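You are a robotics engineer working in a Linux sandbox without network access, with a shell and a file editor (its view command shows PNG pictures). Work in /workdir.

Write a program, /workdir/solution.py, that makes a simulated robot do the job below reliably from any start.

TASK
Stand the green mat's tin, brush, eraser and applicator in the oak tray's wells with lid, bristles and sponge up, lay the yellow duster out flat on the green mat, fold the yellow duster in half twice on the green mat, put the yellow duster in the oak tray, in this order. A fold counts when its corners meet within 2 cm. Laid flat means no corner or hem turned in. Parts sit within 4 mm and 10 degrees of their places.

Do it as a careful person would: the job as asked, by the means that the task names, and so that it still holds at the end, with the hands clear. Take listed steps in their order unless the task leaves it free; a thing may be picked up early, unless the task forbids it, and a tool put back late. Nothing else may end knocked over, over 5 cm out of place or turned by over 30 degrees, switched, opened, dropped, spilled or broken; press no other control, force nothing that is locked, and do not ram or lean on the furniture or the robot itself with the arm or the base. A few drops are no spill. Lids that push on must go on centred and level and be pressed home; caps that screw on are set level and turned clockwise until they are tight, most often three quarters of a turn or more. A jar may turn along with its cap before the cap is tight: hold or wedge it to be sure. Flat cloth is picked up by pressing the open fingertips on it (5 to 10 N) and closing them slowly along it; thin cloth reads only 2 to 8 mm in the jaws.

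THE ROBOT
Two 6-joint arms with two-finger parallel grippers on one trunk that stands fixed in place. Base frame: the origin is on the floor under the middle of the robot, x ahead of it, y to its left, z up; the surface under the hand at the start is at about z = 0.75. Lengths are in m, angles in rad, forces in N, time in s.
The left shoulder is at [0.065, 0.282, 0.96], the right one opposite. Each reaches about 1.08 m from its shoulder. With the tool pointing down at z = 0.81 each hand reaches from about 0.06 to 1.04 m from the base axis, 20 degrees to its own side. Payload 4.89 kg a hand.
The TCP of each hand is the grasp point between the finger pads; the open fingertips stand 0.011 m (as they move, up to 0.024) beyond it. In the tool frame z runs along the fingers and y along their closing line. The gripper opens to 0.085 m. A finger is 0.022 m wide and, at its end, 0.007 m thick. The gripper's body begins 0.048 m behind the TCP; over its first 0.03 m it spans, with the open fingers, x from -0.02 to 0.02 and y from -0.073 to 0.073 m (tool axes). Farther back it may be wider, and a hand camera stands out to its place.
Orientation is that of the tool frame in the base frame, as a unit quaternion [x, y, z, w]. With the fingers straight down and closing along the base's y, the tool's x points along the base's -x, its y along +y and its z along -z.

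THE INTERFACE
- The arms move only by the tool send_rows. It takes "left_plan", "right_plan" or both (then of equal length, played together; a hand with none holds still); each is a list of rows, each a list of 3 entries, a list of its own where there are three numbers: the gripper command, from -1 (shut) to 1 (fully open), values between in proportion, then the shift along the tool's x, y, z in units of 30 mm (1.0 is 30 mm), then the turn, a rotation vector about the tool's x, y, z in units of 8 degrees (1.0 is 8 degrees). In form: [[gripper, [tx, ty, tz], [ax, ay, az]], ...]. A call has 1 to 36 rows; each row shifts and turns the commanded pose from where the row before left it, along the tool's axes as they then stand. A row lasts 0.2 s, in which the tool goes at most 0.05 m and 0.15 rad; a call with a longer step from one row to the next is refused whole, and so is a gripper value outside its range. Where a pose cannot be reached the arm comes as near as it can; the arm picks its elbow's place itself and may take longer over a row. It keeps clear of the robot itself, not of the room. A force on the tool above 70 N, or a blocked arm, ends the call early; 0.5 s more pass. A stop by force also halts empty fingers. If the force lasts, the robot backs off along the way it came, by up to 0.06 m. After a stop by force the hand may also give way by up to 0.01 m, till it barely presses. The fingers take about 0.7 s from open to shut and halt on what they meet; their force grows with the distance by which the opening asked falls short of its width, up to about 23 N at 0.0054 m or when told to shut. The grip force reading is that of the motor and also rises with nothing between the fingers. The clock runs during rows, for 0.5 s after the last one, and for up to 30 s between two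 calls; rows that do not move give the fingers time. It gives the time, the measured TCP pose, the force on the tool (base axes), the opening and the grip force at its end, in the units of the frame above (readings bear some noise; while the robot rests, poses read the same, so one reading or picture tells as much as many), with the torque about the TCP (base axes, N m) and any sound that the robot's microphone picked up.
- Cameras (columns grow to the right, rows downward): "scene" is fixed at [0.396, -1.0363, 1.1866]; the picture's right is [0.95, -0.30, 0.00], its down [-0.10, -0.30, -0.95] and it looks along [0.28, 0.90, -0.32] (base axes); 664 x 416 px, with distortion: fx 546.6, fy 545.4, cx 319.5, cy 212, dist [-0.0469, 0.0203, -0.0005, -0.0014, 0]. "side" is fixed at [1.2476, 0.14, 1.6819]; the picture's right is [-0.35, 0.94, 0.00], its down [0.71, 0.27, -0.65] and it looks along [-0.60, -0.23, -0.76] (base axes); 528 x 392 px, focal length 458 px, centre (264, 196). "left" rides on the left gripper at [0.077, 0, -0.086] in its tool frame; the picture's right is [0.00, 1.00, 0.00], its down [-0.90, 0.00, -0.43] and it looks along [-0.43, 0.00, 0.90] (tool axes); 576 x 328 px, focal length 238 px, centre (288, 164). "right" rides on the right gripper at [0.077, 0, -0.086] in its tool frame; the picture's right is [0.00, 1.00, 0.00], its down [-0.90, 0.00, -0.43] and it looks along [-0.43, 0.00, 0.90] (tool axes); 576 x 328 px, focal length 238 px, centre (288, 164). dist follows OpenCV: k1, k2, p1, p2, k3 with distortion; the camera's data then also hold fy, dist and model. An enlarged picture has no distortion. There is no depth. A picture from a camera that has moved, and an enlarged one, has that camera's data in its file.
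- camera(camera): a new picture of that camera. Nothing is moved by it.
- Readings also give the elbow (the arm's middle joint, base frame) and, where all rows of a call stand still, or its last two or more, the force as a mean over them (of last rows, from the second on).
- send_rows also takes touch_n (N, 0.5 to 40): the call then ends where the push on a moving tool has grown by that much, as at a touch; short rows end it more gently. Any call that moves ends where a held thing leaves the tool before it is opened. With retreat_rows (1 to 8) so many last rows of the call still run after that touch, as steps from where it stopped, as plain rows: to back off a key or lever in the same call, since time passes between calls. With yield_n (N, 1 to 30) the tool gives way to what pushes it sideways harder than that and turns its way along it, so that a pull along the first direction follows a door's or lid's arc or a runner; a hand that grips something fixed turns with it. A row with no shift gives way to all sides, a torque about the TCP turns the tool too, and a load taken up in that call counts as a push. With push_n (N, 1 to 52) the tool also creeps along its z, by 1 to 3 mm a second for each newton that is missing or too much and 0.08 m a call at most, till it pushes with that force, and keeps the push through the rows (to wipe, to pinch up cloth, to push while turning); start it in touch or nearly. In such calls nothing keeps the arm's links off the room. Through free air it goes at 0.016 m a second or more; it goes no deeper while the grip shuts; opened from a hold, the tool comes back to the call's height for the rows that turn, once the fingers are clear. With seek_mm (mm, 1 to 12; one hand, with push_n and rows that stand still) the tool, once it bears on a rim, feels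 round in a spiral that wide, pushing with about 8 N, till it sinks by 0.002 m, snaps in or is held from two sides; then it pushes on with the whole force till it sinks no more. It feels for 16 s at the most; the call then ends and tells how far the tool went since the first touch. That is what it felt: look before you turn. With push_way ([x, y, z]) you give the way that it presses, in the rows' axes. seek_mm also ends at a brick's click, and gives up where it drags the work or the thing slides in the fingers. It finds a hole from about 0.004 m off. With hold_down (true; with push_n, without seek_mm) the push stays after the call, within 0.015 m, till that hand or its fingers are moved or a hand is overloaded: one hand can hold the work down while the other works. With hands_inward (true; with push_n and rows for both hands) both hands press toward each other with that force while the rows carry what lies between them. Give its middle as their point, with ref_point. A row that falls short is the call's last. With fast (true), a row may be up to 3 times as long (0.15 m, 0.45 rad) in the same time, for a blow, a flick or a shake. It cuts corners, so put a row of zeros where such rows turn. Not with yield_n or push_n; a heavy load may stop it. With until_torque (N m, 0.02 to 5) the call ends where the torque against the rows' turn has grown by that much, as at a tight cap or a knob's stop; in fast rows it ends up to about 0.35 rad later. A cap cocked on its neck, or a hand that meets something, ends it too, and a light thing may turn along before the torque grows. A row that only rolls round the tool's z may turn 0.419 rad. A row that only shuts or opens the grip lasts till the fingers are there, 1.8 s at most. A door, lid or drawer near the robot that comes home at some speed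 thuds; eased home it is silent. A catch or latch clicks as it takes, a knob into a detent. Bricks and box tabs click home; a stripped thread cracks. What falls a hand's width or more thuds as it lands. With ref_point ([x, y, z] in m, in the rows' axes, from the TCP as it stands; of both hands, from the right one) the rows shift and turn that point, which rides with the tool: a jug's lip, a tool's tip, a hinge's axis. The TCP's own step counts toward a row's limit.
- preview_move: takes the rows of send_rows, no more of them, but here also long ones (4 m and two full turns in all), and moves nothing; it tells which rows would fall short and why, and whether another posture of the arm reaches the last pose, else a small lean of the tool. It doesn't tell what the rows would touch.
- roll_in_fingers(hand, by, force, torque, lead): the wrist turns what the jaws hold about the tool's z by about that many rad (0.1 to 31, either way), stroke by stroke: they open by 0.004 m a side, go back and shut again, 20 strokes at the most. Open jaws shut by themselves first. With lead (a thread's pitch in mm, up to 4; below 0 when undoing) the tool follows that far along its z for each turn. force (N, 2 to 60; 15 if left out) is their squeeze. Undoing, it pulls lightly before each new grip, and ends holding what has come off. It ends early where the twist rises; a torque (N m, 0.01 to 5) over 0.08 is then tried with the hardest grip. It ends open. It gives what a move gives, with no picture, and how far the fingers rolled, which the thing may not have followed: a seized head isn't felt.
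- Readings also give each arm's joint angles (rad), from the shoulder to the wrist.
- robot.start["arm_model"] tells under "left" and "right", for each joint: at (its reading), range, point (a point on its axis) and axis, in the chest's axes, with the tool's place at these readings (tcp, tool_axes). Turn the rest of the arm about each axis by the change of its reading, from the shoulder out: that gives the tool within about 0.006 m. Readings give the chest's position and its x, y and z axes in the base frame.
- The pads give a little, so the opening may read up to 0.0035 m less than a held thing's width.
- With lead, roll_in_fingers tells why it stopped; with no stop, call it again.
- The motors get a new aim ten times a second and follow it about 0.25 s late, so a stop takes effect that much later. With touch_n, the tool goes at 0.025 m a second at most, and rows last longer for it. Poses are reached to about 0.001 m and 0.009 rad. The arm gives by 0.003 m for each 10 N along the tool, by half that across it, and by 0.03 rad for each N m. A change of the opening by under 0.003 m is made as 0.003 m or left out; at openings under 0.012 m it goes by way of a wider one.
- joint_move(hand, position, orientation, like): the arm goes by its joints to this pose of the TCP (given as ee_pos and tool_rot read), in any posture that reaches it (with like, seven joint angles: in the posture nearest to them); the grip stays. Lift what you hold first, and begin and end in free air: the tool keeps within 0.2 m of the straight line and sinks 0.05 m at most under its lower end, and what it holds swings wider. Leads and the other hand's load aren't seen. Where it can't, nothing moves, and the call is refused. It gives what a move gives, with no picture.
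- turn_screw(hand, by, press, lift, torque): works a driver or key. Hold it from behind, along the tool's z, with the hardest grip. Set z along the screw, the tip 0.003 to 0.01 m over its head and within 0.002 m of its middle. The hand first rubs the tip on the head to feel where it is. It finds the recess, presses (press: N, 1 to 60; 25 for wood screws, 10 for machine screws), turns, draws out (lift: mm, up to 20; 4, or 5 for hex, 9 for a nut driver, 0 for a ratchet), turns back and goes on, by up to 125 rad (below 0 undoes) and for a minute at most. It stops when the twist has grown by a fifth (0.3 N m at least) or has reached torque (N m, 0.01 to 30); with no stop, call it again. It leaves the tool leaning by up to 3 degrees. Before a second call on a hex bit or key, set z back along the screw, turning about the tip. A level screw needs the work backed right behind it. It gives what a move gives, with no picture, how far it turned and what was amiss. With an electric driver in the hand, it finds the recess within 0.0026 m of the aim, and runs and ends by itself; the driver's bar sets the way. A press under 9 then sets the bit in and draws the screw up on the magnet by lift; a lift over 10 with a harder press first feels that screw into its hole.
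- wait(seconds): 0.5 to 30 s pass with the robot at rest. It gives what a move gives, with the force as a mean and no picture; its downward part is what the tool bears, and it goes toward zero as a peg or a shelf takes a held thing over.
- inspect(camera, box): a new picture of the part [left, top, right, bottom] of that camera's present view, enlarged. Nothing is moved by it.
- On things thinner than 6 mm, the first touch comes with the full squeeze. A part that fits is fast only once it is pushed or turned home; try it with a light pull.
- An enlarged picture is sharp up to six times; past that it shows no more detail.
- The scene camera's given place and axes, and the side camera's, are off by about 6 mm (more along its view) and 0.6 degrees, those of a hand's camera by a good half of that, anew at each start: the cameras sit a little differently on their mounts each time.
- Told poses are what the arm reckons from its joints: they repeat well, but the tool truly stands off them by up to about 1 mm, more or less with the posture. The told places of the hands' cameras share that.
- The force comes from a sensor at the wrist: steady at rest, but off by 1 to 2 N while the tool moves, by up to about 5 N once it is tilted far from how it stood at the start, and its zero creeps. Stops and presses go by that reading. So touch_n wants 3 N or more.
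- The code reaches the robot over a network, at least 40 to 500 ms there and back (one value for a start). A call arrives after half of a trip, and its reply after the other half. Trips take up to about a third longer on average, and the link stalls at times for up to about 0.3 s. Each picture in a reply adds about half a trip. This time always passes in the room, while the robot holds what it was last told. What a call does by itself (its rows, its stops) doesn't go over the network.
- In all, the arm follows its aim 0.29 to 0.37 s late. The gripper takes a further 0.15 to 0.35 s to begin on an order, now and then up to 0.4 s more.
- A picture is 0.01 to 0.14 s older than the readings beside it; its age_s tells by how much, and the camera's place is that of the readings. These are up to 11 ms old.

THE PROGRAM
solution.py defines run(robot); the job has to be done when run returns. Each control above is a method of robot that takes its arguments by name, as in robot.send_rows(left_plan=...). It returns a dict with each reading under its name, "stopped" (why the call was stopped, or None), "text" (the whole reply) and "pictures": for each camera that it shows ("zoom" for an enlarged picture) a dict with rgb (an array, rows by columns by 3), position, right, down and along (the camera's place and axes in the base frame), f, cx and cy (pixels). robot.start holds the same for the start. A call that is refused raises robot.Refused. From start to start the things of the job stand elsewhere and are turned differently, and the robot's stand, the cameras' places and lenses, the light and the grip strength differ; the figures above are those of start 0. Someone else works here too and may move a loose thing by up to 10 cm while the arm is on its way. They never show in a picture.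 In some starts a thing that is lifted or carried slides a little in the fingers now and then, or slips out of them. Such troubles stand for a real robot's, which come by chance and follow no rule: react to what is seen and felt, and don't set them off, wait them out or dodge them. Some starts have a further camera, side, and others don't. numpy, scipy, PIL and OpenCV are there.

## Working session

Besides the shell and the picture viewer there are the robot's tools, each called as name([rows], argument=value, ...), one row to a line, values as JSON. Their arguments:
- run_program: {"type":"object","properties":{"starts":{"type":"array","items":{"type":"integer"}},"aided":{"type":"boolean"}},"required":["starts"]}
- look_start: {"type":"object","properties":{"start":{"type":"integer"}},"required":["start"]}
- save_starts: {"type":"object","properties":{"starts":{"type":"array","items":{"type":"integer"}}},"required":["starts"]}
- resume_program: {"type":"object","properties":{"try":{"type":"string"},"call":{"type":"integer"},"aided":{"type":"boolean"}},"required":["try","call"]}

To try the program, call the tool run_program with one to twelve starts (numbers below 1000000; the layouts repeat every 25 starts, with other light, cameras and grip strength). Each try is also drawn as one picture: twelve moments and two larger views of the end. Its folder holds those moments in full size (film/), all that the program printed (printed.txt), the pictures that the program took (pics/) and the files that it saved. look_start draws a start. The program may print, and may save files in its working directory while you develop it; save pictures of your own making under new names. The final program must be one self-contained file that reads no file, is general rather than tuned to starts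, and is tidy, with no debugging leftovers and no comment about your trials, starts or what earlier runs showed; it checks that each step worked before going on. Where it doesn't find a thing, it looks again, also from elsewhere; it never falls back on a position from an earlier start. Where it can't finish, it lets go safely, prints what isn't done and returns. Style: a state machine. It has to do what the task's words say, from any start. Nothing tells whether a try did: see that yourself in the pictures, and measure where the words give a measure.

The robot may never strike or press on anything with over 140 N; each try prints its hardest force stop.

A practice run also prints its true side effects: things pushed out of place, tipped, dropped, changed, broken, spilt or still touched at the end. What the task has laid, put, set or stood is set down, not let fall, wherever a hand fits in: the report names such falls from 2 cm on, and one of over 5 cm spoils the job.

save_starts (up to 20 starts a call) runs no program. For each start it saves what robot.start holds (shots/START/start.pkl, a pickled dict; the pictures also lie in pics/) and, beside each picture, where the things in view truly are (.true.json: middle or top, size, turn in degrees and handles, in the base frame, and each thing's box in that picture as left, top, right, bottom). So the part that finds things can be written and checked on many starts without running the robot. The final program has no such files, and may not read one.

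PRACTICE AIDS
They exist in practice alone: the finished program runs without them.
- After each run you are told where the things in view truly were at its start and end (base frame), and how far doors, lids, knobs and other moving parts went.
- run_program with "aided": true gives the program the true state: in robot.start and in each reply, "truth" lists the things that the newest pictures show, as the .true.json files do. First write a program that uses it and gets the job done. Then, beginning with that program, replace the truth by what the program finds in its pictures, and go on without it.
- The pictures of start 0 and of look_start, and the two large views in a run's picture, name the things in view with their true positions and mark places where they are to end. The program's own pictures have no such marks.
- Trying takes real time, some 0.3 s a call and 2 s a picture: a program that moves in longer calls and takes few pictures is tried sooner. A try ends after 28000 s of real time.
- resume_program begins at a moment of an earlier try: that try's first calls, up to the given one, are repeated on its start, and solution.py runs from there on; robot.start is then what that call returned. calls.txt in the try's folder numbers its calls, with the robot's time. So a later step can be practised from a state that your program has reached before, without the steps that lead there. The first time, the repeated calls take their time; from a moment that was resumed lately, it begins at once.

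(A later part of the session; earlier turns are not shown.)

run_program(starts=[0,1,4,6,15,20], aided=true)

```text
start 0: the program ran to its end; ended at 1297 s after 648 calls; force stops 0; side effects: none; picture: runs/070_start0/film.png
truly, at the start (base frame, m): red dubbin tin middle [0.521, 0.118, 0.773], turned 77.0 degrees; goat-hair buffing brush middle [0.54, 0.037, 0.779], turned -4.0 degrees; sponge-tipped applicator middle [0.542, -0.092, 0.794], turned -90.0 degrees; suede eraser middle [0.527, -0.018, 0.781], turned 10.0 degrees; yellow duster middle [0.605, 0.263, 0.768], its own corners [[0.503, 0.282, 0.759], [0.525, 0.203, 0.759], [0.692, 0.275, 0.751], [0.612, 0.379, 0.751]], 28% lying open; green mat top [0.7, -0.31, 0.759], turned 180.0 degrees; oak tray top [0.808, 0.025, 0.765], turned 180.0 degrees; green mat middle [0.7, -0.19, 0.754], turned -90.0 degrees; steel applicator holder middle [0.542, -0.092, 0.766], turned -90.0 degrees; canvas white lid middle [0.8, 0.31, 0.764], turned -105.0 degrees; canvas white tin middle [0.8, 0.31, 0.758], turned -105.0 degrees; oak valet tray middle [0.762, 0.025, 0.774], turned -90.0 degrees; black polish lid middle [0.81, 0.21, 0.764], turned -80.0 degrees; black polish dauber middle [0.812, 0.43, 0.764], turned 10.0 degrees; black polish tin middle [0.81, 0.21, 0.758], turned -80.0 degrees; white-bristled dauber middle [0.813, 0.49, 0.764], turned 5.0 degrees
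truly, at the end (base frame, m): red dubbin tin middle [0.664, 0.089, 0.779], turned 116.0 degrees; goat-hair buffing brush middle [0.642, -0.013, 0.785], turned -90.0 degrees; sponge-tipped applicator middle [0.686, -0.048, 0.796], turned -49.0 degrees; suede eraser middle [0.687, 0.011, 0.787], turned -90.0 degrees; yellow duster middle [0.613, -0.288, 0.774], its own corners [[0.66, -0.226, 0.76], [0.526, -0.221, 0.759], [0.684, -0.313, 0.765], [0.663, -0.322, 0.759]], 27% lying open; green mat top [0.7, -0.31, 0.759], turned -180.0 degrees; oak tray top [0.808, 0.025, 0.765], turned -180.0 degrees
lay_out: the duster is not in the fingers
lay_out: the duster is not in the fingers
lay_out: the duster is not in the fingers
spread: the duster is not in the fingers
spread: the duster is not in the fingers
spread: the duster is not in the fingers
spread: the duster's lowest corner was missed
lay_out: the duster is not in the fingers
lay_out: the duster is not in the fingers
lay_out: the duster is not in the fingers
lay_out: the duster is not in the fingers
spread: no two opposite corners of the duster could be taken
Not done: the duster is not laid flat
Not done: the duster is not folded twice
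Not done: the duster is not in the tray

start 1: the program ran to its end; ended at 1809 s after 756 calls; force stops 0; side effects: none; picture: runs/070_start1/film.png
truly, at the start (base frame, m): red dubbin tin middle [0.709, 0.241, 0.773], turned -167.0 degrees; goat-hair buffing brush middle [0.67, 0.138, 0.779], turned -46.0 degrees; sponge-tipped applicator middle [0.692, 0.008, 0.794], turned -90.0 degrees; suede eraser middle [0.641, 0.055, 0.781], turned 1.0 degrees; yellow duster middle [0.73, 0.434, 0.765], its own corners [[0.626, 0.467, 0.751], [0.628, 0.387, 0.76], [0.809, 0.44, 0.751], [0.78, 0.547, 0.753]], 33% lying open; green mat top [0.85, -0.21, 0.759], turned 180.0 degrees; oak tray top [0.958, 0.125, 0.765], turned 180.0 degrees; steel applicator holder middle [0.692, 0.008, 0.766], turned -90.0 degrees; green mat middle [0.85, -0.09, 0.754], turned -90.0 degrees; oak valet tray middle [0.912, 0.125, 0.774], turned -90.0 degrees; black polish lid middle [0.96, 0.31, 0.764], turned -80.0 degrees; canvas white lid middle [0.95, 0.41, 0.764], turned -105.0 degrees; black polish tin middle [0.96, 0.31, 0.758], turned -80.0 degrees; canvas white tin middle [0.95, 0.41, 0.758], turned -105.0 degrees
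truly, at the end (base frame, m): red dubbin tin middle [0.815, 0.189, 0.779], turned -153.0 degrees; goat-hair buffing brush middle [0.791, 0.086, 0.785], turned -90.0 degrees; sponge-tipped applicator middle [0.837, 0.052, 0.796], turned -50.0 degrees; suede eraser middle [0.835, 0.11, 0.787], turned -90.0 degrees; yellow duster middle [0.943, 0.127, 0.769], its own corners [[1.009, 0.048, 0.766], [1.011, 0.069, 0.773], [1.006, 0.057, 0.769], [1.011, 0.054, 0.766]], 25% lying open; green mat top [0.85, -0.21, 0.759], turned 180.0 degrees; oak tray top [0.958, 0.125, 0.765], turned 180.0 degrees
truly, parts that move: brown carton right bottom flap turns from 90 (shut) to 0 (open) degrees: -0 at the start, -0 to -0 on the way, -0 at the end; brown carton back bottom flap turns from 90 (shut) to 0 (open) degrees: 0 at the start, 0 to 0 on the way, 0 at the end; brown carton right wall turns from 90 (shut) to 0 (open) degrees: 2 at the start, 2 to 2 on the way, 2 at the end; brown carton back wall turns from 90 (shut) to 0 (open) degrees: 178 at the start, 178 to 178 on the way, 178 at the end
lay_out: the duster is not in the fingers
lay_out: a hand was stopped: stopped in row 4 (right hand): the held thing left the tool; the commanded pose is now the measured one
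lay_out: the duster is not in the fingers
lay_out: a hand was stopped: stopped in row 5 (left hand): the held thing left the tool; the commanded pose is now the measured one
spread: a hand was stopped: stopped in row 22 (left hand): the held thing left the tool; the commanded pose is now the measured one
lay_out: a hand was stopped: stopped in row 4 (left hand): the held thing left the tool; the commanded pose is now the measured one
spread: the duster is not seen to hang from the hand
lay_out: the duster is not in the fingers
lay_out: the duster is not in the fingers
lay_out: the duster is not in the fingers
lay_out: a hand was stopped: stopped in row 4 (left hand): the held thing left the tool; the commanded pose is now the measured one

start 4: the program crashed; ended at 971 s after 503 calls; force stops 0; side effects: polishing cloth is still touched; picture: runs/070_start4/film.png
truly, at the start (base frame, m): red dubbin tin middle [0.698, 0.041, 0.773], turned -107.0 degrees; goat-hair buffing brush middle [0.69, -0.063, 0.779], turned -4.0 degrees; sponge-tipped applicator middle [0.692, -0.192, 0.794], turned -90.0 degrees; suede eraser middle [0.657, -0.116, 0.781], turned -102.0 degrees; yellow duster middle [0.744, 0.194, 0.766], its own corners [[0.623, 0.215, 0.757], [0.657, 0.143, 0.761], [0.831, 0.201, 0.751], [0.744, 0.295, 0.751]], 29% lying open; green mat top [0.85, -0.41, 0.759], turned 180.0 degrees; oak tray top [0.958, -0.075, 0.765], turned 180.0 degrees; steel applicator holder middle [0.692, -0.192, 0.766], turned -90.0 degrees; green mat middle [0.85, -0.29, 0.754], turned -90.0 degrees
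truly, at the end (base frame, m): red dubbin tin middle [0.81, -0.013, 0.779], turned -66.0 degrees; goat-hair buffing brush middle [0.789, -0.114, 0.785], turned 90.0 degrees; sponge-tipped applicator middle [0.833, -0.15, 0.796], turned -109.0 degrees; suede eraser middle [0.833, -0.091, 0.787], turned -90.0 degrees; yellow duster middle [0.787, -0.324, 1.167], its own corners [[0.798, -0.305, 1.128], [0.788, -0.334, 1.202], [0.775, -0.313, 1.045], [0.821, -0.373, 1.011]], 14% lying open; green mat top [0.85, -0.41, 0.759], turned -180.0 degrees; oak tray top [0.955, -0.076, 0.765], turned -180.0 degrees
 stopped: stopped in row 3 (right hand): the held thing left the tool; the commanded pose is now the measured one
lay_out: a hand was stopped: stopped in row 4 (left hand): the held thing left the tool; the commanded pose is now the measured one
spread: the duster's lowest corner was missed
spread: the duster's lowest corner was missed
Traceback (most recent call last):
  File "solution.py", line 1540, in run
    state = state()
  File "solution.py", line 1587, in spread
    self.duster.lay_diagonal(self.duster.pick_up(by_tip=self.visits[self.spread] % 3 > 0))
    ~~~~~~~~~~~~~~~~~~~~~~~~^^^^^^^^^^^^^^^^^^^^^^^^^^^^^^^^^^^^^^^^^^^^^^^^^^^^^^^^^^^^^^
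  File "solution.py", line 1283, in lay_diagonal
    length = self.take_lowest(holder, mat.out((np.clip(0.76 - mat.centre[0], -0.11, 0.1), 0.04)))
  File "solution.py", line 1127, in take_lowest
    raise Setback("the duster's lowest corner was missed")
<run_path>.Setback: the duster's lowest corner was missed

During handling of the above exception, another exception occurred:

Traceback (most recent call last):
  File "solution.py", line 1660, in run
    Job(robot).run()
    ~~~~~~~~~~~~~~^^
  File "solution.py", line 1544, in run
    self.free_hands()
    ~~~~~~~~~~~~~~~^^
  File "solution.py", line 1552, in free_hands
    self.duster.let_go()
    ~~~~~~~~~~~~~~~~~~^^
  File "solution.py", line 1493, in let_go
    rig.go(hand, *[leant(hand, tip, yaw, np.zeros(2))[0] for tip in way], step=0.025)
    ~~~~~~^^^^^^^^^^^^^^^^^^^^^^^^^^^^^^^^^^^^^^^^^^^^^^^^^^^^^^^^^^^^^^^^^^^^^^^^^^^
  File "solution.py", line 174, in go
    return self.play(self.route({hand: poses}, step), None if gap is None else {hand: [gap]}, **options)
           ~~~~~~~~~^^^^^^^^^^^^^^^^^^^^^^^^^^^^^^^^^^^^^^^^^^^^^^^^^^^^^^^^^^^^^^^^^^^^^^^^^^^^^^^^^^^^
  File "solution.py", line 153, in play
    self.reply = self.robot.send_rows(**plans, **options)
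                 ~~~~~~~~~~~~~~~~~~~~^^^^^^^^^^^^^^^^^^^^
  File "/workdir/dev/dbg.py", line 14, in call
    r=fn(**kw); s._note(r)
Refused: row 1 steps farther than a row can; nothing moved

start 6: the program ran to its end; ended at 1840 s after 768 calls; force stops 0; side effects: none; picture: runs/070_start6/film.png
truly, at the start (base frame, m): red dubbin tin middle [0.549, 0.095, 0.773], turned -114.0 degrees; goat-hair buffing brush middle [0.613, -0.021, 0.779], turned 79.0 degrees; sponge-tipped applicator middle [0.592, -0.142, 0.794], turned -90.0 degrees; suede eraser middle [0.598, -0.094, 0.781], turned 3.0 degrees; yellow duster middle [0.633, 0.281, 0.765], its own corners [[0.531, 0.286, 0.751], [0.553, 0.21, 0.761], [0.731, 0.298, 0.751], [0.617, 0.38, 0.751]], 30% lying open; green mat top [0.75, -0.36, 0.759], turned 180.0 degrees; oak tray top [0.858, -0.025, 0.765], turned 180.0 degrees; steel applicator holder middle [0.592, -0.142, 0.766], turned -90.0 degrees; green mat middle [0.75, -0.24, 0.754], turned -90.0 degrees; canvas white lid middle [0.85, 0.26, 0.764], turned -105.0 degrees; black polish lid middle [0.86, 0.16, 0.764], turned -80.0 degrees; canvas white tin middle [0.85, 0.26, 0.758], turned -105.0 degrees; black polish tin middle [0.86, 0.16, 0.758], turned -80.0 degrees; oak valet tray middle [0.812, -0.025, 0.774], turned -90.0 degrees; black polish dauber middle [0.862, 0.38, 0.764], turned 10.0 degrees
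truly, at the end (base frame, m): red dubbin tin middle [0.714, 0.039, 0.779], turned -91.0 degrees; goat-hair buffing brush middle [0.691, -0.063, 0.785], turned 90.0 degrees; sponge-tipped applicator middle [0.736, -0.098, 0.796], turned -49.0 degrees; suede eraser middle [0.735, -0.041, 0.787], turned -90.0 degrees; yellow duster middle [0.673, -0.352, 0.762], its own corners [[0.699, -0.565, 0.76], [0.739, -0.307, 0.762], [0.54, -0.198, 0.762], [0.791, -0.305, 0.759]], 53% lying open; green mat top [0.75, -0.361, 0.759], turned -180.0 degrees; oak tray top [0.858, -0.026, 0.765], turned -180.0 degrees
lay_out: the duster is not in the fingers
lay_out: the duster is not in the fingers
lay_out: the duster is not in the fingers
lay_out: a hand was stopped: stopped in row 5 (right hand): the held thing left the tool; the commanded pose is now the measured one
lay_out: a hand was stopped: stopped in row 3 (right hand): the held thing left the tool; the commanded pose is now the measured one
lay_out: a hand was stopped: stopped in row 1 (left hand): the arm was blocked (arm near the other arm); the commanded pose is now the measured one
smooth: a hand was stopped: stopped in row 3 (right hand): the held thing left the tool; the commanded pose is now the measured one
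smooth: the duster is not in the fingers
smooth: a hand was stopped: stopped in row 3 (left hand): the held thing left the tool; the commanded pose is now the measured one
lay_out: the duster is not in the fingers
lay_out: the duster is not in the fingers
lay_out: the duster is not in the fingers
lay_out: the duster is not in the fingers
lay_out: the duster is not in the fingers
lay_out: the duster is not in the fingers
lay_out: the duster is not in the fingers
Not done: the duster is not laid flat
Not done: the duster is not folded twice
Not done: the duster is not in the tray

start 15: the program ran to its end; ended at 1785 s after 738 calls; force stops 0; side effects: none; picture: runs/070_start15/film.png
truly, at the start (base frame, m): red dubbin tin middle [0.673, 0.205, 0.773], turned -96.0 degrees; goat-hair buffing brush middle [0.69, 0.087, 0.779], turned -4.0 degrees; sponge-tipped applicator middle [0.692, -0.042, 0.794], turned -90.0 degrees; suede eraser middle [0.677, 0.039, 0.781], turned 157.0 degrees; yellow duster middle [0.747, 0.348, 0.768], its own corners [[0.655, 0.389, 0.751], [0.658, 0.305, 0.762], [0.839, 0.332, 0.751], [0.763, 0.443, 0.751]], 27% lying open; green mat top [0.85, -0.26, 0.759], turned 180.0 degrees; oak tray top [0.958, 0.075, 0.765], turned 180.0 degrees; steel applicator holder middle [0.692, -0.042, 0.766], turned -90.0 degrees; black polish dauber middle [0.962, 0.48, 0.764], turned 10.0 degrees; canvas white lid middle [0.95, 0.36, 0.764], turned -105.0 degrees; canvas white tin middle [0.95, 0.36, 0.758], turned -105.0 degrees; white-bristled dauber middle [0.963, 0.54, 0.764], turned 5.0 degrees; black polish lid middle [0.96, 0.26, 0.764], turned -80.0 degrees; black polish tin middle [0.96, 0.26, 0.758], turned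 -80.0 degrees; green mat middle [0.85, -0.14, 0.754], turned -90.0 degrees
truly, at the end (base frame, m): red dubbin tin middle [0.813, 0.139, 0.779], turned -69.0 degrees; goat-hair buffing brush middle [0.791, 0.037, 0.785], turned -91.0 degrees; sponge-tipped applicator middle [0.836, 0.002, 0.796], turned -50.0 degrees; suede eraser middle [0.835, 0.06, 0.787], turned 90.0 degrees; yellow duster middle [0.975, 0.08, 0.769], its own corners [[1.046, 0.024, 0.785], [1.052, 0.025, 0.77], [1.052, 0.021, 0.769], [1.05, 0.025, 0.767]], 25% lying open; green mat top [0.85, -0.261, 0.759], turned -180.0 degrees; oak tray top [0.958, 0.074, 0.765], turned -180.0 degrees
truly, parts that move: brown carton back bottom flap turns from 90 (shut) to 0 (open) degrees: 0 at the start, 0 to 0 on the way, 0 at the end; brown carton right wall turns from 90 (shut) to 0 (open) degrees: 2 at the start, 2 to 2 on the way, 2 at the end; brown carton back wall turns from 90 (shut) to 0 (open) degrees: 178 at the start, 178 to 178 on the way, 178 at the end
lay_out: the duster is not in the fingers
lay_out: the duster is not in the fingers
lay_out: a hand was stopped: stopped in row 3 (left hand): the held thing left the tool; the commanded pose is now the measured one
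lay_out: the duster is not in the fingers
lay_out: the duster is not in the fingers
lay_out: a hand was stopped: stopped in row 4 (right hand): the held thing left the tool; the commanded pose is now the measured one
lay_out: the duster is not in the fingers
lay_out: a hand was stopped: stopped in row 3 (right hand): the held thing left the tool; the commanded pose is now the measured one
spread: the duster's lowest corner was missed
spread: the duster is not in the fingers
spread: the duster's lowest corner was missed
lay_out: the duster is not in the fingers
lay_out: the duster is not in the fingers

start 20: the program crashed; ended at 474 s after 246 calls; force stops 0; side effects: polishing cloth is still touched; picture: runs/070_start20/film.png
truly, at the start (base frame, m): red dubbin tin middle [0.654, 0.109, 0.773], turned -142.0 degrees; goat-hair buffing brush middle [0.611, -0.043, 0.779], turned -93.0 degrees; sponge-tipped applicator middle [0.642, -0.142, 0.794], turned -90.0 degrees; suede eraser middle [0.589, -0.167, 0.781], turned -71.0 degrees; yellow duster middle [0.697, 0.272, 0.767], its own corners [[0.594, 0.292, 0.767], [0.609, 0.218, 0.76], [0.791, 0.275, 0.751], [0.755, 0.376, 0.759]], 28% lying open; green mat top [0.8, -0.36, 0.759], turned 180.0 degrees; oak tray top [0.908, -0.025, 0.765], turned 180.0 degrees; green mat middle [0.8, -0.24, 0.754], turned -90.0 degrees; steel applicator holder middle [0.642, -0.142, 0.766], turned -90.0 degrees; canvas white lid middle [0.9, 0.26, 0.764], turned -105.0 degrees; canvas white tin middle [0.9, 0.26, 0.758], turned -105.0 degrees; oak valet tray middle [0.862, -0.025, 0.774], turned -90.0 degrees; black polish dauber middle [0.912, 0.38, 0.764], turned 10.0 degrees; black polish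 lid middle [0.91, 0.16, 0.764], turned -80.0 degrees; black polish tin middle [0.91, 0.16, 0.758], turned -80.0 degrees; white-bristled dauber middle [0.913, 0.44, 0.764], turned 5.0 degrees
truly, at the end (base frame, m): red dubbin tin middle [0.764, 0.038, 0.779], turned -122.0 degrees; goat-hair buffing brush middle [0.741, -0.063, 0.785], turned -90.0 degrees; sponge-tipped applicator middle [0.786, -0.099, 0.796], turned -111.0 degrees; suede eraser middle [0.786, -0.038, 0.787], turned -90.0 degrees; yellow duster middle [0.739, -0.298, 1.071], its own corners [[0.759, -0.314, 0.988], [0.775, -0.31, 1.188], [0.778, -0.3, 1.005], [0.748, -0.256, 0.897]], 12% lying open; green mat top [0.8, -0.36, 0.759], turned 180.0 degrees; oak tray top [0.908, -0.025, 0.765], turned 180.0 degrees; green mat middle [0.8, -0.24, 0.754], turned -90.0 degrees; steel applicator holder middle [0.642, -0.142, 0.766], turned -90.0 degrees; black-bristled shoe brush middle [0.881, -0.681, 0.768], turned -108.0 degrees; oak valet tray middle [0.862, -0.025, 0.774], turned -90.0 degrees; beige rag middle [0.742, -0.719, 0.767], its own corners [[0.753, -0.725, 0.753], [0.825, -0.766, 0.753], [0.674, -0.822, 0.757], [0.67, -0.679, 0.753]], 38% lying open
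^^^^^^^
  File "solution.py", line 1322, in lift_and_lay
    self.sweep(pair, [(*middle, MAT_Z + 0.01, angle, 0.0), (*(middle + drift), MAT_Z + 0.6 * (top - MAT_Z), angle, 0.0),
    ~~~~~~~~~~^^^^^^^^^^^^^^^^^^^^^^^^^^^^^^^^^^^^^^^^^^^^^^^^^^^^^^^^^^^^^^^^^^^^^^^^^^^^^^^^^^^^^^^^^^^^^^^^^^^^^^^^^^
                      (*(middle + drift), top, angle, 0.0), (*keys[0][:2], top, *keys[0][3:]), keys[0]], 0.025)
                      ^^^^^^^^^^^^^^^^^^^^^^^^^^^^^^^^^^^^^^^^^^^^^^^^^^^^^^^^^^^^^^^^^^^^^^^^^^^^^^^^^^^^^^^^^
  File "solution.py", line 1083, in sweep
    self.move({hand: [poses[hand][0] for poses in dense] for hand in HANDS}, 0.045)
    ~~~~~~~~~^^^^^^^^^^^^^^^^^^^^^^^^^^^^^^^^^^^^^^^^^^^^^^^^^^^^^^^^^^^^^^^^^^^^^^
  File "solution.py", line 1033, in move
    raise Setback(f"a hand was stopped: {stopped}")
<run_path>.Setback: a hand was stopped: stopped in row 3 (right hand): the held thing left the tool; the commanded pose is now the measured one

During handling of the above exception, another exception occurred:

Traceback (most recent call last):
  File "solution.py", line 1660, in run
    Job(robot).run()
    ~~~~~~~~~~~~~~^^
  File "solution.py", line 1544, in run
    self.free_hands()
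    ~~~~~~~~~~~~~~~^^
  File "solution.py", line 1552, in free_hands
    self.duster.let_go()
    ~~~~~~~~~~~~~~~~~~^^
  File "solution.py", line 1493, in let_go
    rig.go(hand, *[leant(hand, tip, yaw, np.zeros(2))[0] for tip in way], step=0.025)
    ~~~~~~^^^^^^^^^^^^^^^^^^^^^^^^^^^^^^^^^^^^^^^^^^^^^^^^^^^^^^^^^^^^^^^^^^^^^^^^^^^
  File "solution.py", line 174, in go
    return self.play(self.route({hand: poses}, step), None if gap is None else {hand: [gap]}, **options)
           ~~~~~~~~~^^^^^^^^^^^^^^^^^^^^^^^^^^^^^^^^^^^^^^^^^^^^^^^^^^^^^^^^^^^^^^^^^^^^^^^^^^^^^^^^^^^^
  File "solution.py", line 153, in play
    self.reply = self.robot.send_rows(**plans, **options)
                 ~~~~~~~~~~~~~~~~~~~~^^^^^^^^^^^^^^^^^^^^
  File "/workdir/dev/dbg.py", line 14, in call
    r=fn(**kw); s._note(r)
Refused: row 1 steps farther than a row can; nothing moved
```

```bash
cd /workdir; for s in 20 0; do echo == $s; grep -n -A400 'STATE prepare' runs/070_start$s/notes.txt | cut -c1-260 | head -90; done
```

```text
== 20
42:138 t=245 STATE prepare
43-142 t=251 STATE spread
44-148 t=259 pick left [0.6175 0.2283] 0.7329
45-149 t=259    TRUTH heap [[594 292 767] [609 218 760] [791 275 751] [755 376 759]] open 0.28 top 0.807 d01 12 23 30 02 13 [76 191 108 182 198 215]
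46-153 t=268 pinched [[left 0.002 7.9 0]]
47-157 t=282 tip [0.7036 -0.2461 0.9714] [0.7804 -0.4341 0.9537]
48-159 t=285 tip [0.6876 -0.2082 0.9633] [0.596 -0.4151 0.9848]
49-161 t=287 tip [0.6857 -0.2044 0.9543] [0.6448 -0.2759 0.9772]
50-162 t=287    TRUTH hanging [[814 -233 1053] [762 -178 1294] [774 -207 1065] [689 -197 944]] open 0.16 top 1.307 d01 12 23 30 02 13 [253 231 148 170 49 358]
51-164 t=291 length 0.344
52-168 t=298    TRUTH stretched [[814 -352 981] [716 -152 1146] [786 -295 949] [870 -497 1118]] open 0.2 top 1.164 d01 12 23 30 02 13 [277 253 276 207 71 379]
53-172 t=311 STATE lay_out
54-175 t=319 box [0.7434 -0.3485] 24.8 [181.9 260.1] corners [[7.358 32.44] [-51.12 38.65] [27.1 -86.63] [-0.2143 56.68]] fill 0.9666
55-176 t=319    TRUTH box [[841 -328 760] [611 -202 762] [837 -260 760] [766 -547 760]] open 0.52 top 0.79 d01 12 23 30 02 13 [262 233 296 231 68 378]
56-176 t=319 hem 0.0287 0.9 [0.8118 -0.2689] [0.748 -0.5286] [-0.9711 0.2386]
57-176 t=319 STATE spread
58-179 t=324 pick right [0.8234 -0.2689] -2.573
59-180 t=324    TRUTH heap [[841 -328 760] [611 -202 762] [837 -260 760] [766 -547 760]] open 0.52 top 0.79 d01 12 23 30 02 13 [262 233 296 231 68 378]
60-184 t=338 pinched [[right 0.002 5.8 0]]
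61-187 t=348 tip [0.7431 -0.1612 1] [0.5891 -0.031 0.9519]
62-189 t=350 tip [0.7865 -0.1956 1.017] [0.7126 0.0362 1.012]
63-191 t=352 tip [0.7956 -0.2031 1.019] [0.773 -0.1172 1.029]
64-192 t=352    TRUTH hanging [[801 -213 1184] [759 -205 1031] [759 -181 1294] [827 -189 1030]] open 0.1 top 1.294 d01 12 23 30 02 13 [159 264 273 158 122 70]
65-194 t=358 length 0.2732
66-202 t=377 tip [0.7196 -0.2423 0.9228] [0.7813 -0.4335 0.9512]
67-204 t=379 tip [0.7009 -0.1984 0.9437] [0.6132 -0.4113 0.9352]
68-206 t=382 tip [0.6961 -0.1941 0.956] [0.6585 -0.2661 0.9558]
69-207 t=382    TRUTH hanging [[797 -176 1034] [751 -186 1299] [735 -242 1051] [690 -165 917]] open 0.16 top 1.308 d01 12 23 30 02 13 [269 255 161 159 92 387]
70-209 t=390 length 0.3401
71-213 t=397    TRUTH stretched [[813 -414 1020] [718 -168 1153] [765 -335 956] [865 -537 1119]] open 0.18 top 1.195 d01 12 23 30 02 13 [295 263 278 166 112 399]
72-217 t=410 STATE lay_out
73-223 t=420 box [0.6821 -0.3891] -14.2 [113.1 255.4] corners [[-8.896 32.22] [69.89 38.91] [85.15 -5.241] [55.15 19.11]] fill 1.732
74-224 t=420    TRUTH box [[826 -409 760] [613 -217 760] [852 -304 760] [764 -583 760]] open 0.57 top 0.787 d01 12 23 30 02 13 [287 254 293 185 108 396]
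75-224 t=420 hem 0.01544 0.9 [0.826 -0.3114] [0.7472 -0.5636] [-0.9545 0.2982]
76-224 t=420 hem 0.04805 0 [0.6065 -0.2501] [0.8309 -0.3207] [-0.3003 -0.9538]
77-224 t=420 lay False [-0.1036 -0.13] 19.48
78-228 t=436 pinched [[left 0.004 6.4 0] [right 0 8.9 0]]
79-228 t=436 SETBACK the duster is not in the fingers
80-229 t=436    TRUTH setback [[824 -406 761] [612 -227 760] [847 -310 760] [763 -583 760]] open 0.55 top 0.79 d01 12 23 30 02 13 [277 249 286 187 99 387]
81-231 t=441 STATE lay_out
82-234 t=447 box [0.681 -0.3914] -13.07 [112.5 253.9] corners [[-14.63 28.93] [65.67 40.01] [83.5 -7.447] [57.05 22.61]] fill 1.747
83-235 t=447    TRUTH box [[824 -406 761] [608 -217 760] [847 -306 760] [763 -583 760]] open 0.57 top 0.786 d01 12 23 30 02 13 [287 255 289 187 103 397]
84-235 t=447 hem 0.02344 0.9 [0.8203 -0.3123] [0.7444 -0.5642] [-0.9575 0.2884]
85-235 t=447 hem 0.05417 0 [0.6051 -0.2495] [0.8249 -0.3212] [-0.3102 -0.9507]
86-235 t=447 lay False [-0.1036 -0.13] 19.48
87-239 t=463 pinched [[left 0.0059 7.4 0] [right 0.0015 7.1 0]]
88-240 t=464 SETBACK a hand was stopped: stopped in row 3 (right hand): the held thing left the tool; the commanded pose is now the measured one
89-241 t=464    TRUTH setback [[812 -394 761] [593 -273 798] [827 -293 760] [766 -580 760]] open 0.53 top 0.844 d01 12 23 30 02 13 [253 238 293 192 102 354]
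== 0
43:128 t=203 STATE prepare
44-143 t=224 calibrate right [761.5 24.95] -0.002524 [0.4547 1.269 3.519 7.196 -0.6756 -1.492] 0.3859
45-147 t=233 STATE spread
46-153 t=240 pick left [0.5363 0.2156] 0.7198
47-154 t=240    TRUTH heap [[503 282 759] [525 203 759] [692 275 751] [612 379 751]] open 0.28 top 0.809 d01 12 23 30 02 13 [82 182 131 146 189 196]
48-158 t=252 pinched [[left 0.0016 8.1 0]]
49-162 t=266 tip [0.692 -0.2064 0.9444] [0.7955 -0.3839 0.9531]
50-164 t=268 tip [0.6802 -0.1817 0.9442] [0.5963 -0.3816 0.9579]
51-166 t=270 tip [0.6795 -0.1795 0.9427] [0.6413 -0.2515 0.958]
52-167 t=270    TRUTH hanging [[808 -175 1043] [765 -132 1292] [748 -158 1069] [677 -179 939]] open 0.16 top 1.314 d01 12 23 30 02 13 [256 225 150 167 68 367]
53-169 t=278 length 0.3578
54-173 t=284    TRUTH stretched [[680 -304 960] [625 -98 1147] [686 -285 983] [772 -470 1166]] open 0.21 top 1.181 d01 12 23 30 02 13 [284 256 274 280 30 400]
55-177 t=297 STATE lay_out
56-183 t=305 box [0.6467 -0.3112] 13.43 [177.6 246.8] corners [[-18.16 70.63] [-66.92 36.99] [10.69 -86.1] [28.02 62.19]] fill 1.011
57-184 t=305    TRUTH box [[749 -276 759] [491 -157 760] [732 -262 760] [632 -519 761]] open 0.5 top 0.791 d01 12 23 30 02 13 [284 263 276 270 22 388]
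58-184 t=305 hem 0.04688 0.9 [0.7307 -0.278] [0.6155 -0.4971] [-0.8852 0.4652]
59-184 t=305 hem 0.03619 0 [0.4927 -0.1836] [0.7348 -0.2896] [-0.401 -0.9161]
60-184 t=305 lay False [-0.05275 -0.1] 4.551
61-188 t=320 pinched [[left 0.002 8.1 0] [right 0 6.9 0]]
62-188 t=320 SETBACK the duster is not in the fingers
63-189 t=320    TRUTH setback [[739 -286 759] [488 -167 759] [732 -263 760] [635 -520 762]] open 0.48 top 0.791 d01 12 23 30 02 13 [278 262 275 256 24 382]
64-191 t=324 STATE lay_out
65-194 t=329 box [0.6456 -0.3136] 16.23 [177.1 248.3] corners [[-7.873 63.88] [-59.43 35.44] [11.06 -95.8] [20.97 63.12]] fill 0.9915
66-195 t=329    TRUTH box [[755 -273 760] [489 -163 760] [732 -263 760] [630 -521 760]] open 0.5 top 0.79 d01 12 23 30 02 13 [288 263 277 278 25 385]
67-195 t=329 hem 0.04493 0.9 [0.7289 -0.2756] [0.6139 -0.4982] [-0.8885 0.4589]
68-195 t=329 hem 0.0286 0 [0.492 -0.1892] [0.7333 -0.2875] [-0.3773 -0.9261]
69-195 t=329 lay False [-0.05275 -0.1] 4.551
70-199 t=344 pinched [[left 0.0024 8 0] [right 0.008 6.1 0]]
71-202 t=353    TRUTH hang [[866 -419 1033] [838 -136 1035] [874 -142 808] [882 -413 797]] open 0.14 top 1.058 d01 12 23 30 02 13 [284 230 271 237 357 368]
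72-205 t=363 STATE lay_out
73-208 t=368 box [0.6393 -0.2894] 8.403 [267.9 290.4] corners [[-6.673 -7.124] [-2.404 3.7] [-4.661 2.421] [-4.843 3.526]] fill 1
74-209 t=368    TRUTH box [[558 -445 769] [520 -160 768] [747 -123 760] [789 -416 773]] open 0.88 top 0.773 d01 12 23 30 02 13 [288 230 296 233 373 371]
75-209 t=368 hem 0.05369 0.9 [0.5468 -0.4243] [0.776 -0.3986] [-0.1115 0.9938]
76-209 t=368 hem 0.007114 0 [0.7281 -0.1411] [0.7689 -0.4077] [-0.9885 -0.1515]
77-209 t=368 hem 0.04694 0 [0.5078 -0.178] [0.7362 -0.1472] [0.1336 -0.991]
78-209 t=368 hem 0.02725 0 [0.5145 -0.1691] [0.5544 -0.4301] [0.9885 0.1514]
79-209 t=368 lay True [-0.045 -0.1] -0.4494
80-213 t=383 pinched [[left 0.0084 6.5 0] [right 0 8.2 0]]
81-213 t=383 SETBACK the duster is not in the fingers
82-214 t=383    TRUTH setback [[560 -446 770] [520 -160 767] [731 -125 759] [792 -415 761]] open 0.87 top 0.77 d01 12 23 30 02 13 [289 214 296 234 364 373]
83-216 t=386 STATE lay_out
84-219 t=392 box [0.6385 -0.2892] 8.65 [264.6 292.9] corners [[-6.467 -7.199] [0.9805 -0.1077] [-6.002 1.864] [-5.192 3.167]] fill 1
85-220 t=392    TRUTH box [[560 -446 769] [520 -160 767] [742 -123 760] [795 -414 763]] open 0.88 top 0.769 d01 12 23 30 02 13 [289 225 296 237 371 374]
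86-220 t=392 hem 0.05064 0.9 [0.5453 -0.4238] [0.7774 -0.3944] [-0.1261 0.992]
87-220 t=392 hem 0.008866 0 [0.7239 -0.1406] [0.7704 -0.4038] [-0.9848 -0.1739]
88-220 t=392 hem 0.05284 0 [0.5067 -0.1782] [0.7319 -0.1463] [0.1402 -0.9901]
89-220 t=392 hem 0.02381 0 [0.5132 -0.1695] [0.5533 -0.4299] [0.9884 0.152]
90-220 t=392 lay True [-0.045 -0.1] -0.4494
91-224 t=407 pinched [[left 0.0064 6.1 0] [right 0 6.9 0]]
92-224 t=407 SETBACK the duster is not in the fingers
93-225 t=407    TRUTH setback [[561 -445 774] [531 -159 770] [736 -125 760] [795 -411 763]] open 0.85 top 0.774 d01 12 23 30 02 13 [288 208 292 237 365 365]
94-227 t=411 STATE lay_out
95-230 t=416 box [0.6406 -0.2895] 8.113 [252.0 295.2] corners [[-3.202 -5.594] [8.382 -5.491] [-10.29 3.276] [-8.741 3.748]] fill 0.9984
96-231 t=416    TRUTH box [[562 -446 772] [534 -158 770] [735 -123 760] [795 -411 764]] open 0.85 top 0.774 d01 12 23 30 02 13 [289 204 294 236 367 364]
97-231 t=416 hem 0.05407 0.9 [0.5491 -0.4254] [0.7774 -0.3935] [-0.1381 0.9904]
98-231 t=416 hem 0.009051 0 [0.7139 -0.1393] [0.7703 -0.4036] [-0.978 -0.2087]
99-231 t=416 hem 0.01661 0 [0.5257 -0.166] [0.5579 -0.4321] [0.9928 0.1199]
100-231 t=416 lay True [-0.045 -0.1] -0.4494
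101-235 t=432 pinched [[left 0.0024 7.7 0] [right 0.008 6.6 0]]
102-238 t=439    TRUTH hang [[832 -423 795] [852 -131 820] [860 -143 1042] [855 -433 1031]] open 0.13 top 1.055 d01 12 23 30 02 13 [294 222 290 237 374 368]
103-241 t=449 STATE lay_out
104-244 t=453 box [0.6413 -0.2814] 6.261 [257.9 293.4] corners [[-12.74 -6.358] [-7.896 1.669] [-2.738 -1.645] [1.509 9.053]] fill 1
105-245 t=453    TRUTH box [[780 -417 760] [752 -123 760] [516 -143 778] [577 -417 761]] open 0.86 top 0.778 d01 12 23 30 02 13 [295 238 281 203 381 342]
106-245 t=453 hem 0.01044 0 [0.731 -0.1377] [0.7562 -0.4047] [-0.9956 -0.09419]
107-245 t=453 hem 0.04982 0 [0.5091 -0.1603] [0.7386 -0.1442] [0.06994 -0.9976]
108-245 t=453 hem 0.0221 0 [0.517 -0.1503] [0.5602 -0.4179] [0.9872 0.1594]
109-245 t=453 STATE spread
110-248 t=456 pick left [0.7422 -0.1344] -2.252
111-249 t=456    TRUTH heap [[780 -417 760] [752 -123 760] [516 -143 778] [577 -417 761]] open 0.86 top 0.778 d01 12 23 30 02 13 [295 238 281 203 381 342]
112-253 t=471 pinched [[left 0.0008 7 0]]
113-253 t=471 SETBACK the duster is not in the fingers
114-254 t=471    TRUTH setback [[782 -410 760] [753 -121 759] [518 -141 775] [580 -417 761]] open 0.84 top 0.777 d01 12 23 30 02 13 [290 236 283 202 377 343]
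115-256 t=475 STATE spread
116-259 t=480 pick left [0.5209 -0.1792] 0
117-260 t=480    TRUTH heap [[782 -410 760] [755 -123 760] [518 -141 774] [580 -417 761]] open 0.85 top 0.777 d01 12 23 30 02 13 [288 238 283 202 377 342]
118-264 t=495 pinched [[left 0 6.5 0]]
119-264 t=495 SETBACK the duster is not in the fingers
120-265 t=495    TRUTH setback [[781 -411 760] [755 -123 760] [525 -150 761] [580 -406 760]] open 0.82 top 0.785 d01 12 23 30 02 13 [289 232 262 201 366 333]
121-267 t=499 STATE spread
122-270 t=504 pick right [0.7446 -0.1346] -2.219
123-271 t=504    TRUTH heap [[781 -411 760] [755 -122 760] [515 -141 774] [582 -406 760]] open 0.83 top 0.78 d01 12 23 30 02 13 [290 241 274 199 379 333]
124-275 t=517 pinched [[right 0 7 0]]
125-275 t=517 SETBACK the duster is not in the fingers
126-276 t=517    TRUTH setback [[782 -407 760] [757 -121 759] [524 -136 771] [583 -405 760]] open 0.82 top 0.78 d01 12 23 30 02 13 [287 234 276 199 374 333]
127-278 t=520 STATE spread
128-281 t=524 pick right [0.7469 -0.1333] -2.253
129-282 t=524    TRUTH heap [[782 -407 760] [757 -121 760] [524 -136 771] [583 -405 760]] open 0.83 top 0.78 d01 12 23 30 02 13 [287 234 276 199 374 333]
130-286 t=537 pinched [[right 0.0028 6.3 0]]
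131-289 t=546 tip [0.7154 -0.1536 0.9201] [0.5839 0.0099 0.952]
132-291 t=548 tip [0.7647 -0.2033 0.9186] [0.6789 0.0422 0.9325]
```

```bash
cd /workdir; grep -n -A22 'def pinch(' dev_bak_ctx7/p7_cloth.py; grep -n 'pinch(' dev_bak_ctx7/*.py | cut -c1-200; for f in runs/038_start*/notes.txt; do echo $f; grep -h 'pinched\|SETB' $f | cut -c1-120; done
```

```text
94:    def pinch(self, grips, gap):
95-        """Presses the fingertips on the cloth and shuts them along it; `grips` gives each hand's place and yaw."""
96-        rig = self.rig
97-        self.touch_down({h: pinch_pose(h, xy, yaw, self.level(xy) + 0.002, gap)[0] for h, (xy, yaw) in grips.items()}, gap)
98-        gaps = [gap] * 3 + list(np.linspace(gap, 0, 4)[1:])
99-        rig.play({h: [rig.aim[h]] * len(gaps) for h in grips}, {h: gaps for h in grips}, push_n=7)
100-        note("pinched", [(h, rig.gap(h), rig.force(h)[2], pinch_pose(h, *grips[h], MAT_Z, gap)[1]) for h in grips])  # dbg
101-        self.holding(*grips)
102-
103-    def pinch_edge(self, hand, edge, way, yaw, bite, tilt, push):
104-        """Pins the layers down `bite` inside their edge with one finger and rolls the edge up to it with the other."""
105-        rig, gap = self.rig, bite + 0.01
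106-        z = MAT_Z + (gap / 2 + 0.007) * tilt + 0.003
107-        self.touch_down({hand: pinch_pose(hand, edge + way * (bite - gap / 2), yaw, z, gap, way * tilt)[0]}, gap)
108-        rig.play({hand: [rig.aim[hand]] * 3}, push_n=push)
109-        p, rot = rig.aim[hand]
110-        gaps = list(np.linspace(gap, 0, 6)[1:]) + [0.0] * 3
111-        path = [(p + at(way, -tilt) * (gap - g) / 2 - rot[:, 2] * (fingertip(g) - fingertip(gap)), rot) for g in gaps]
112-        rig.play({hand: path}, {hand: gaps}, push_n=push)
113-        self.shift([hand], *[0.004 * UP] * 3)
114-        note("edge", hand, rig.gap(hand), rig.pose(hand)[0])  # dbg
115-        self.holding(hand)
116-
dev_bak_ctx7/e9.py:32:    d.pinch({hand:(stack.out(size/2)-b*depth,heading(b))},gap)
dev_bak_ctx7/p7_cloth.py:94:    def pinch(self, grips, gap):
dev_bak_ctx7/p8_duster.py:126:        self.pinch({hand: (tip.point + tip.inward * 0.014, yaw)}, 0.032)
dev_bak_ctx7/p8_duster.py:171:        self.pinch({hand: (grips[hand], angle + twists[hand]) for hand in HANDS}, gap)
dev_bak_ctx7/x.py:8:def pinch(r,grips,gap=0.035,push=7,n=4,z=MAT):
runs/038_start0/notes.txt
51 t=78 pinched [[left 0.0084 7.4 0]]
122 t=214 pinched [[left 0.0044 6.4 0] [right 0 6.9 0]]
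122 t=214 SETBACK the duster is not in the fingers
runs/038_start1/notes.txt
55 t=110 pinched [[left 0.0023 5.5 0]]
99 t=217 pinched [[left 0.0023 6.8 0] [right 0.0023 6.9 0]]
117 t=266 pinched [[left 0.0029 7.5 0.15] [right 0.0023 7 0]]
135 t=314 pinched [[left 0.0023 7.8 0] [right 0.0023 7.8 0]]
152 t=360 pinched [[left 0.0032 7.8 0] [right 0.0041 7 0]]
runs/038_start15/notes.txt
47 t=92 SETBACK the duster has been moved
runs/038_start20/notes.txt
52 t=92 pinched [[left 0.0035 7.4 0]]
81 t=166 pinched [[left 0.0035 7.5 0] [right 0.002 7.1 0]]
105 t=217 pinched [[left 0.0024 6.8 0] [right 0.0029 7.5 0]]
119 t=257 pinched [[left 0.002 6.8 0.12] [right 0.0035 6.4 0]]
runs/038_start4/notes.txt
52 t=85 pinched [[left 0.0032 6.6 0]]
81 t=146 pinched [[left 0.004 8.9 0.12] [right 0 7.8 0]]
81 t=146 SETBACK the duster is not in the fingers
runs/038_start6/notes.txt
54 t=111 pinched [[left 0.0024 7 0]]
81 t=184 pinched [[left 0.002 5.6 0] [right 0.0024 5.6 0]]
99 t=231 pinched [[left 0.0024 7.8 0] [right 0.002 6.7 0]]
122 t=288 pinched [[left 0.008 7.3 0] [right 0.0024 6.7 0]]
```

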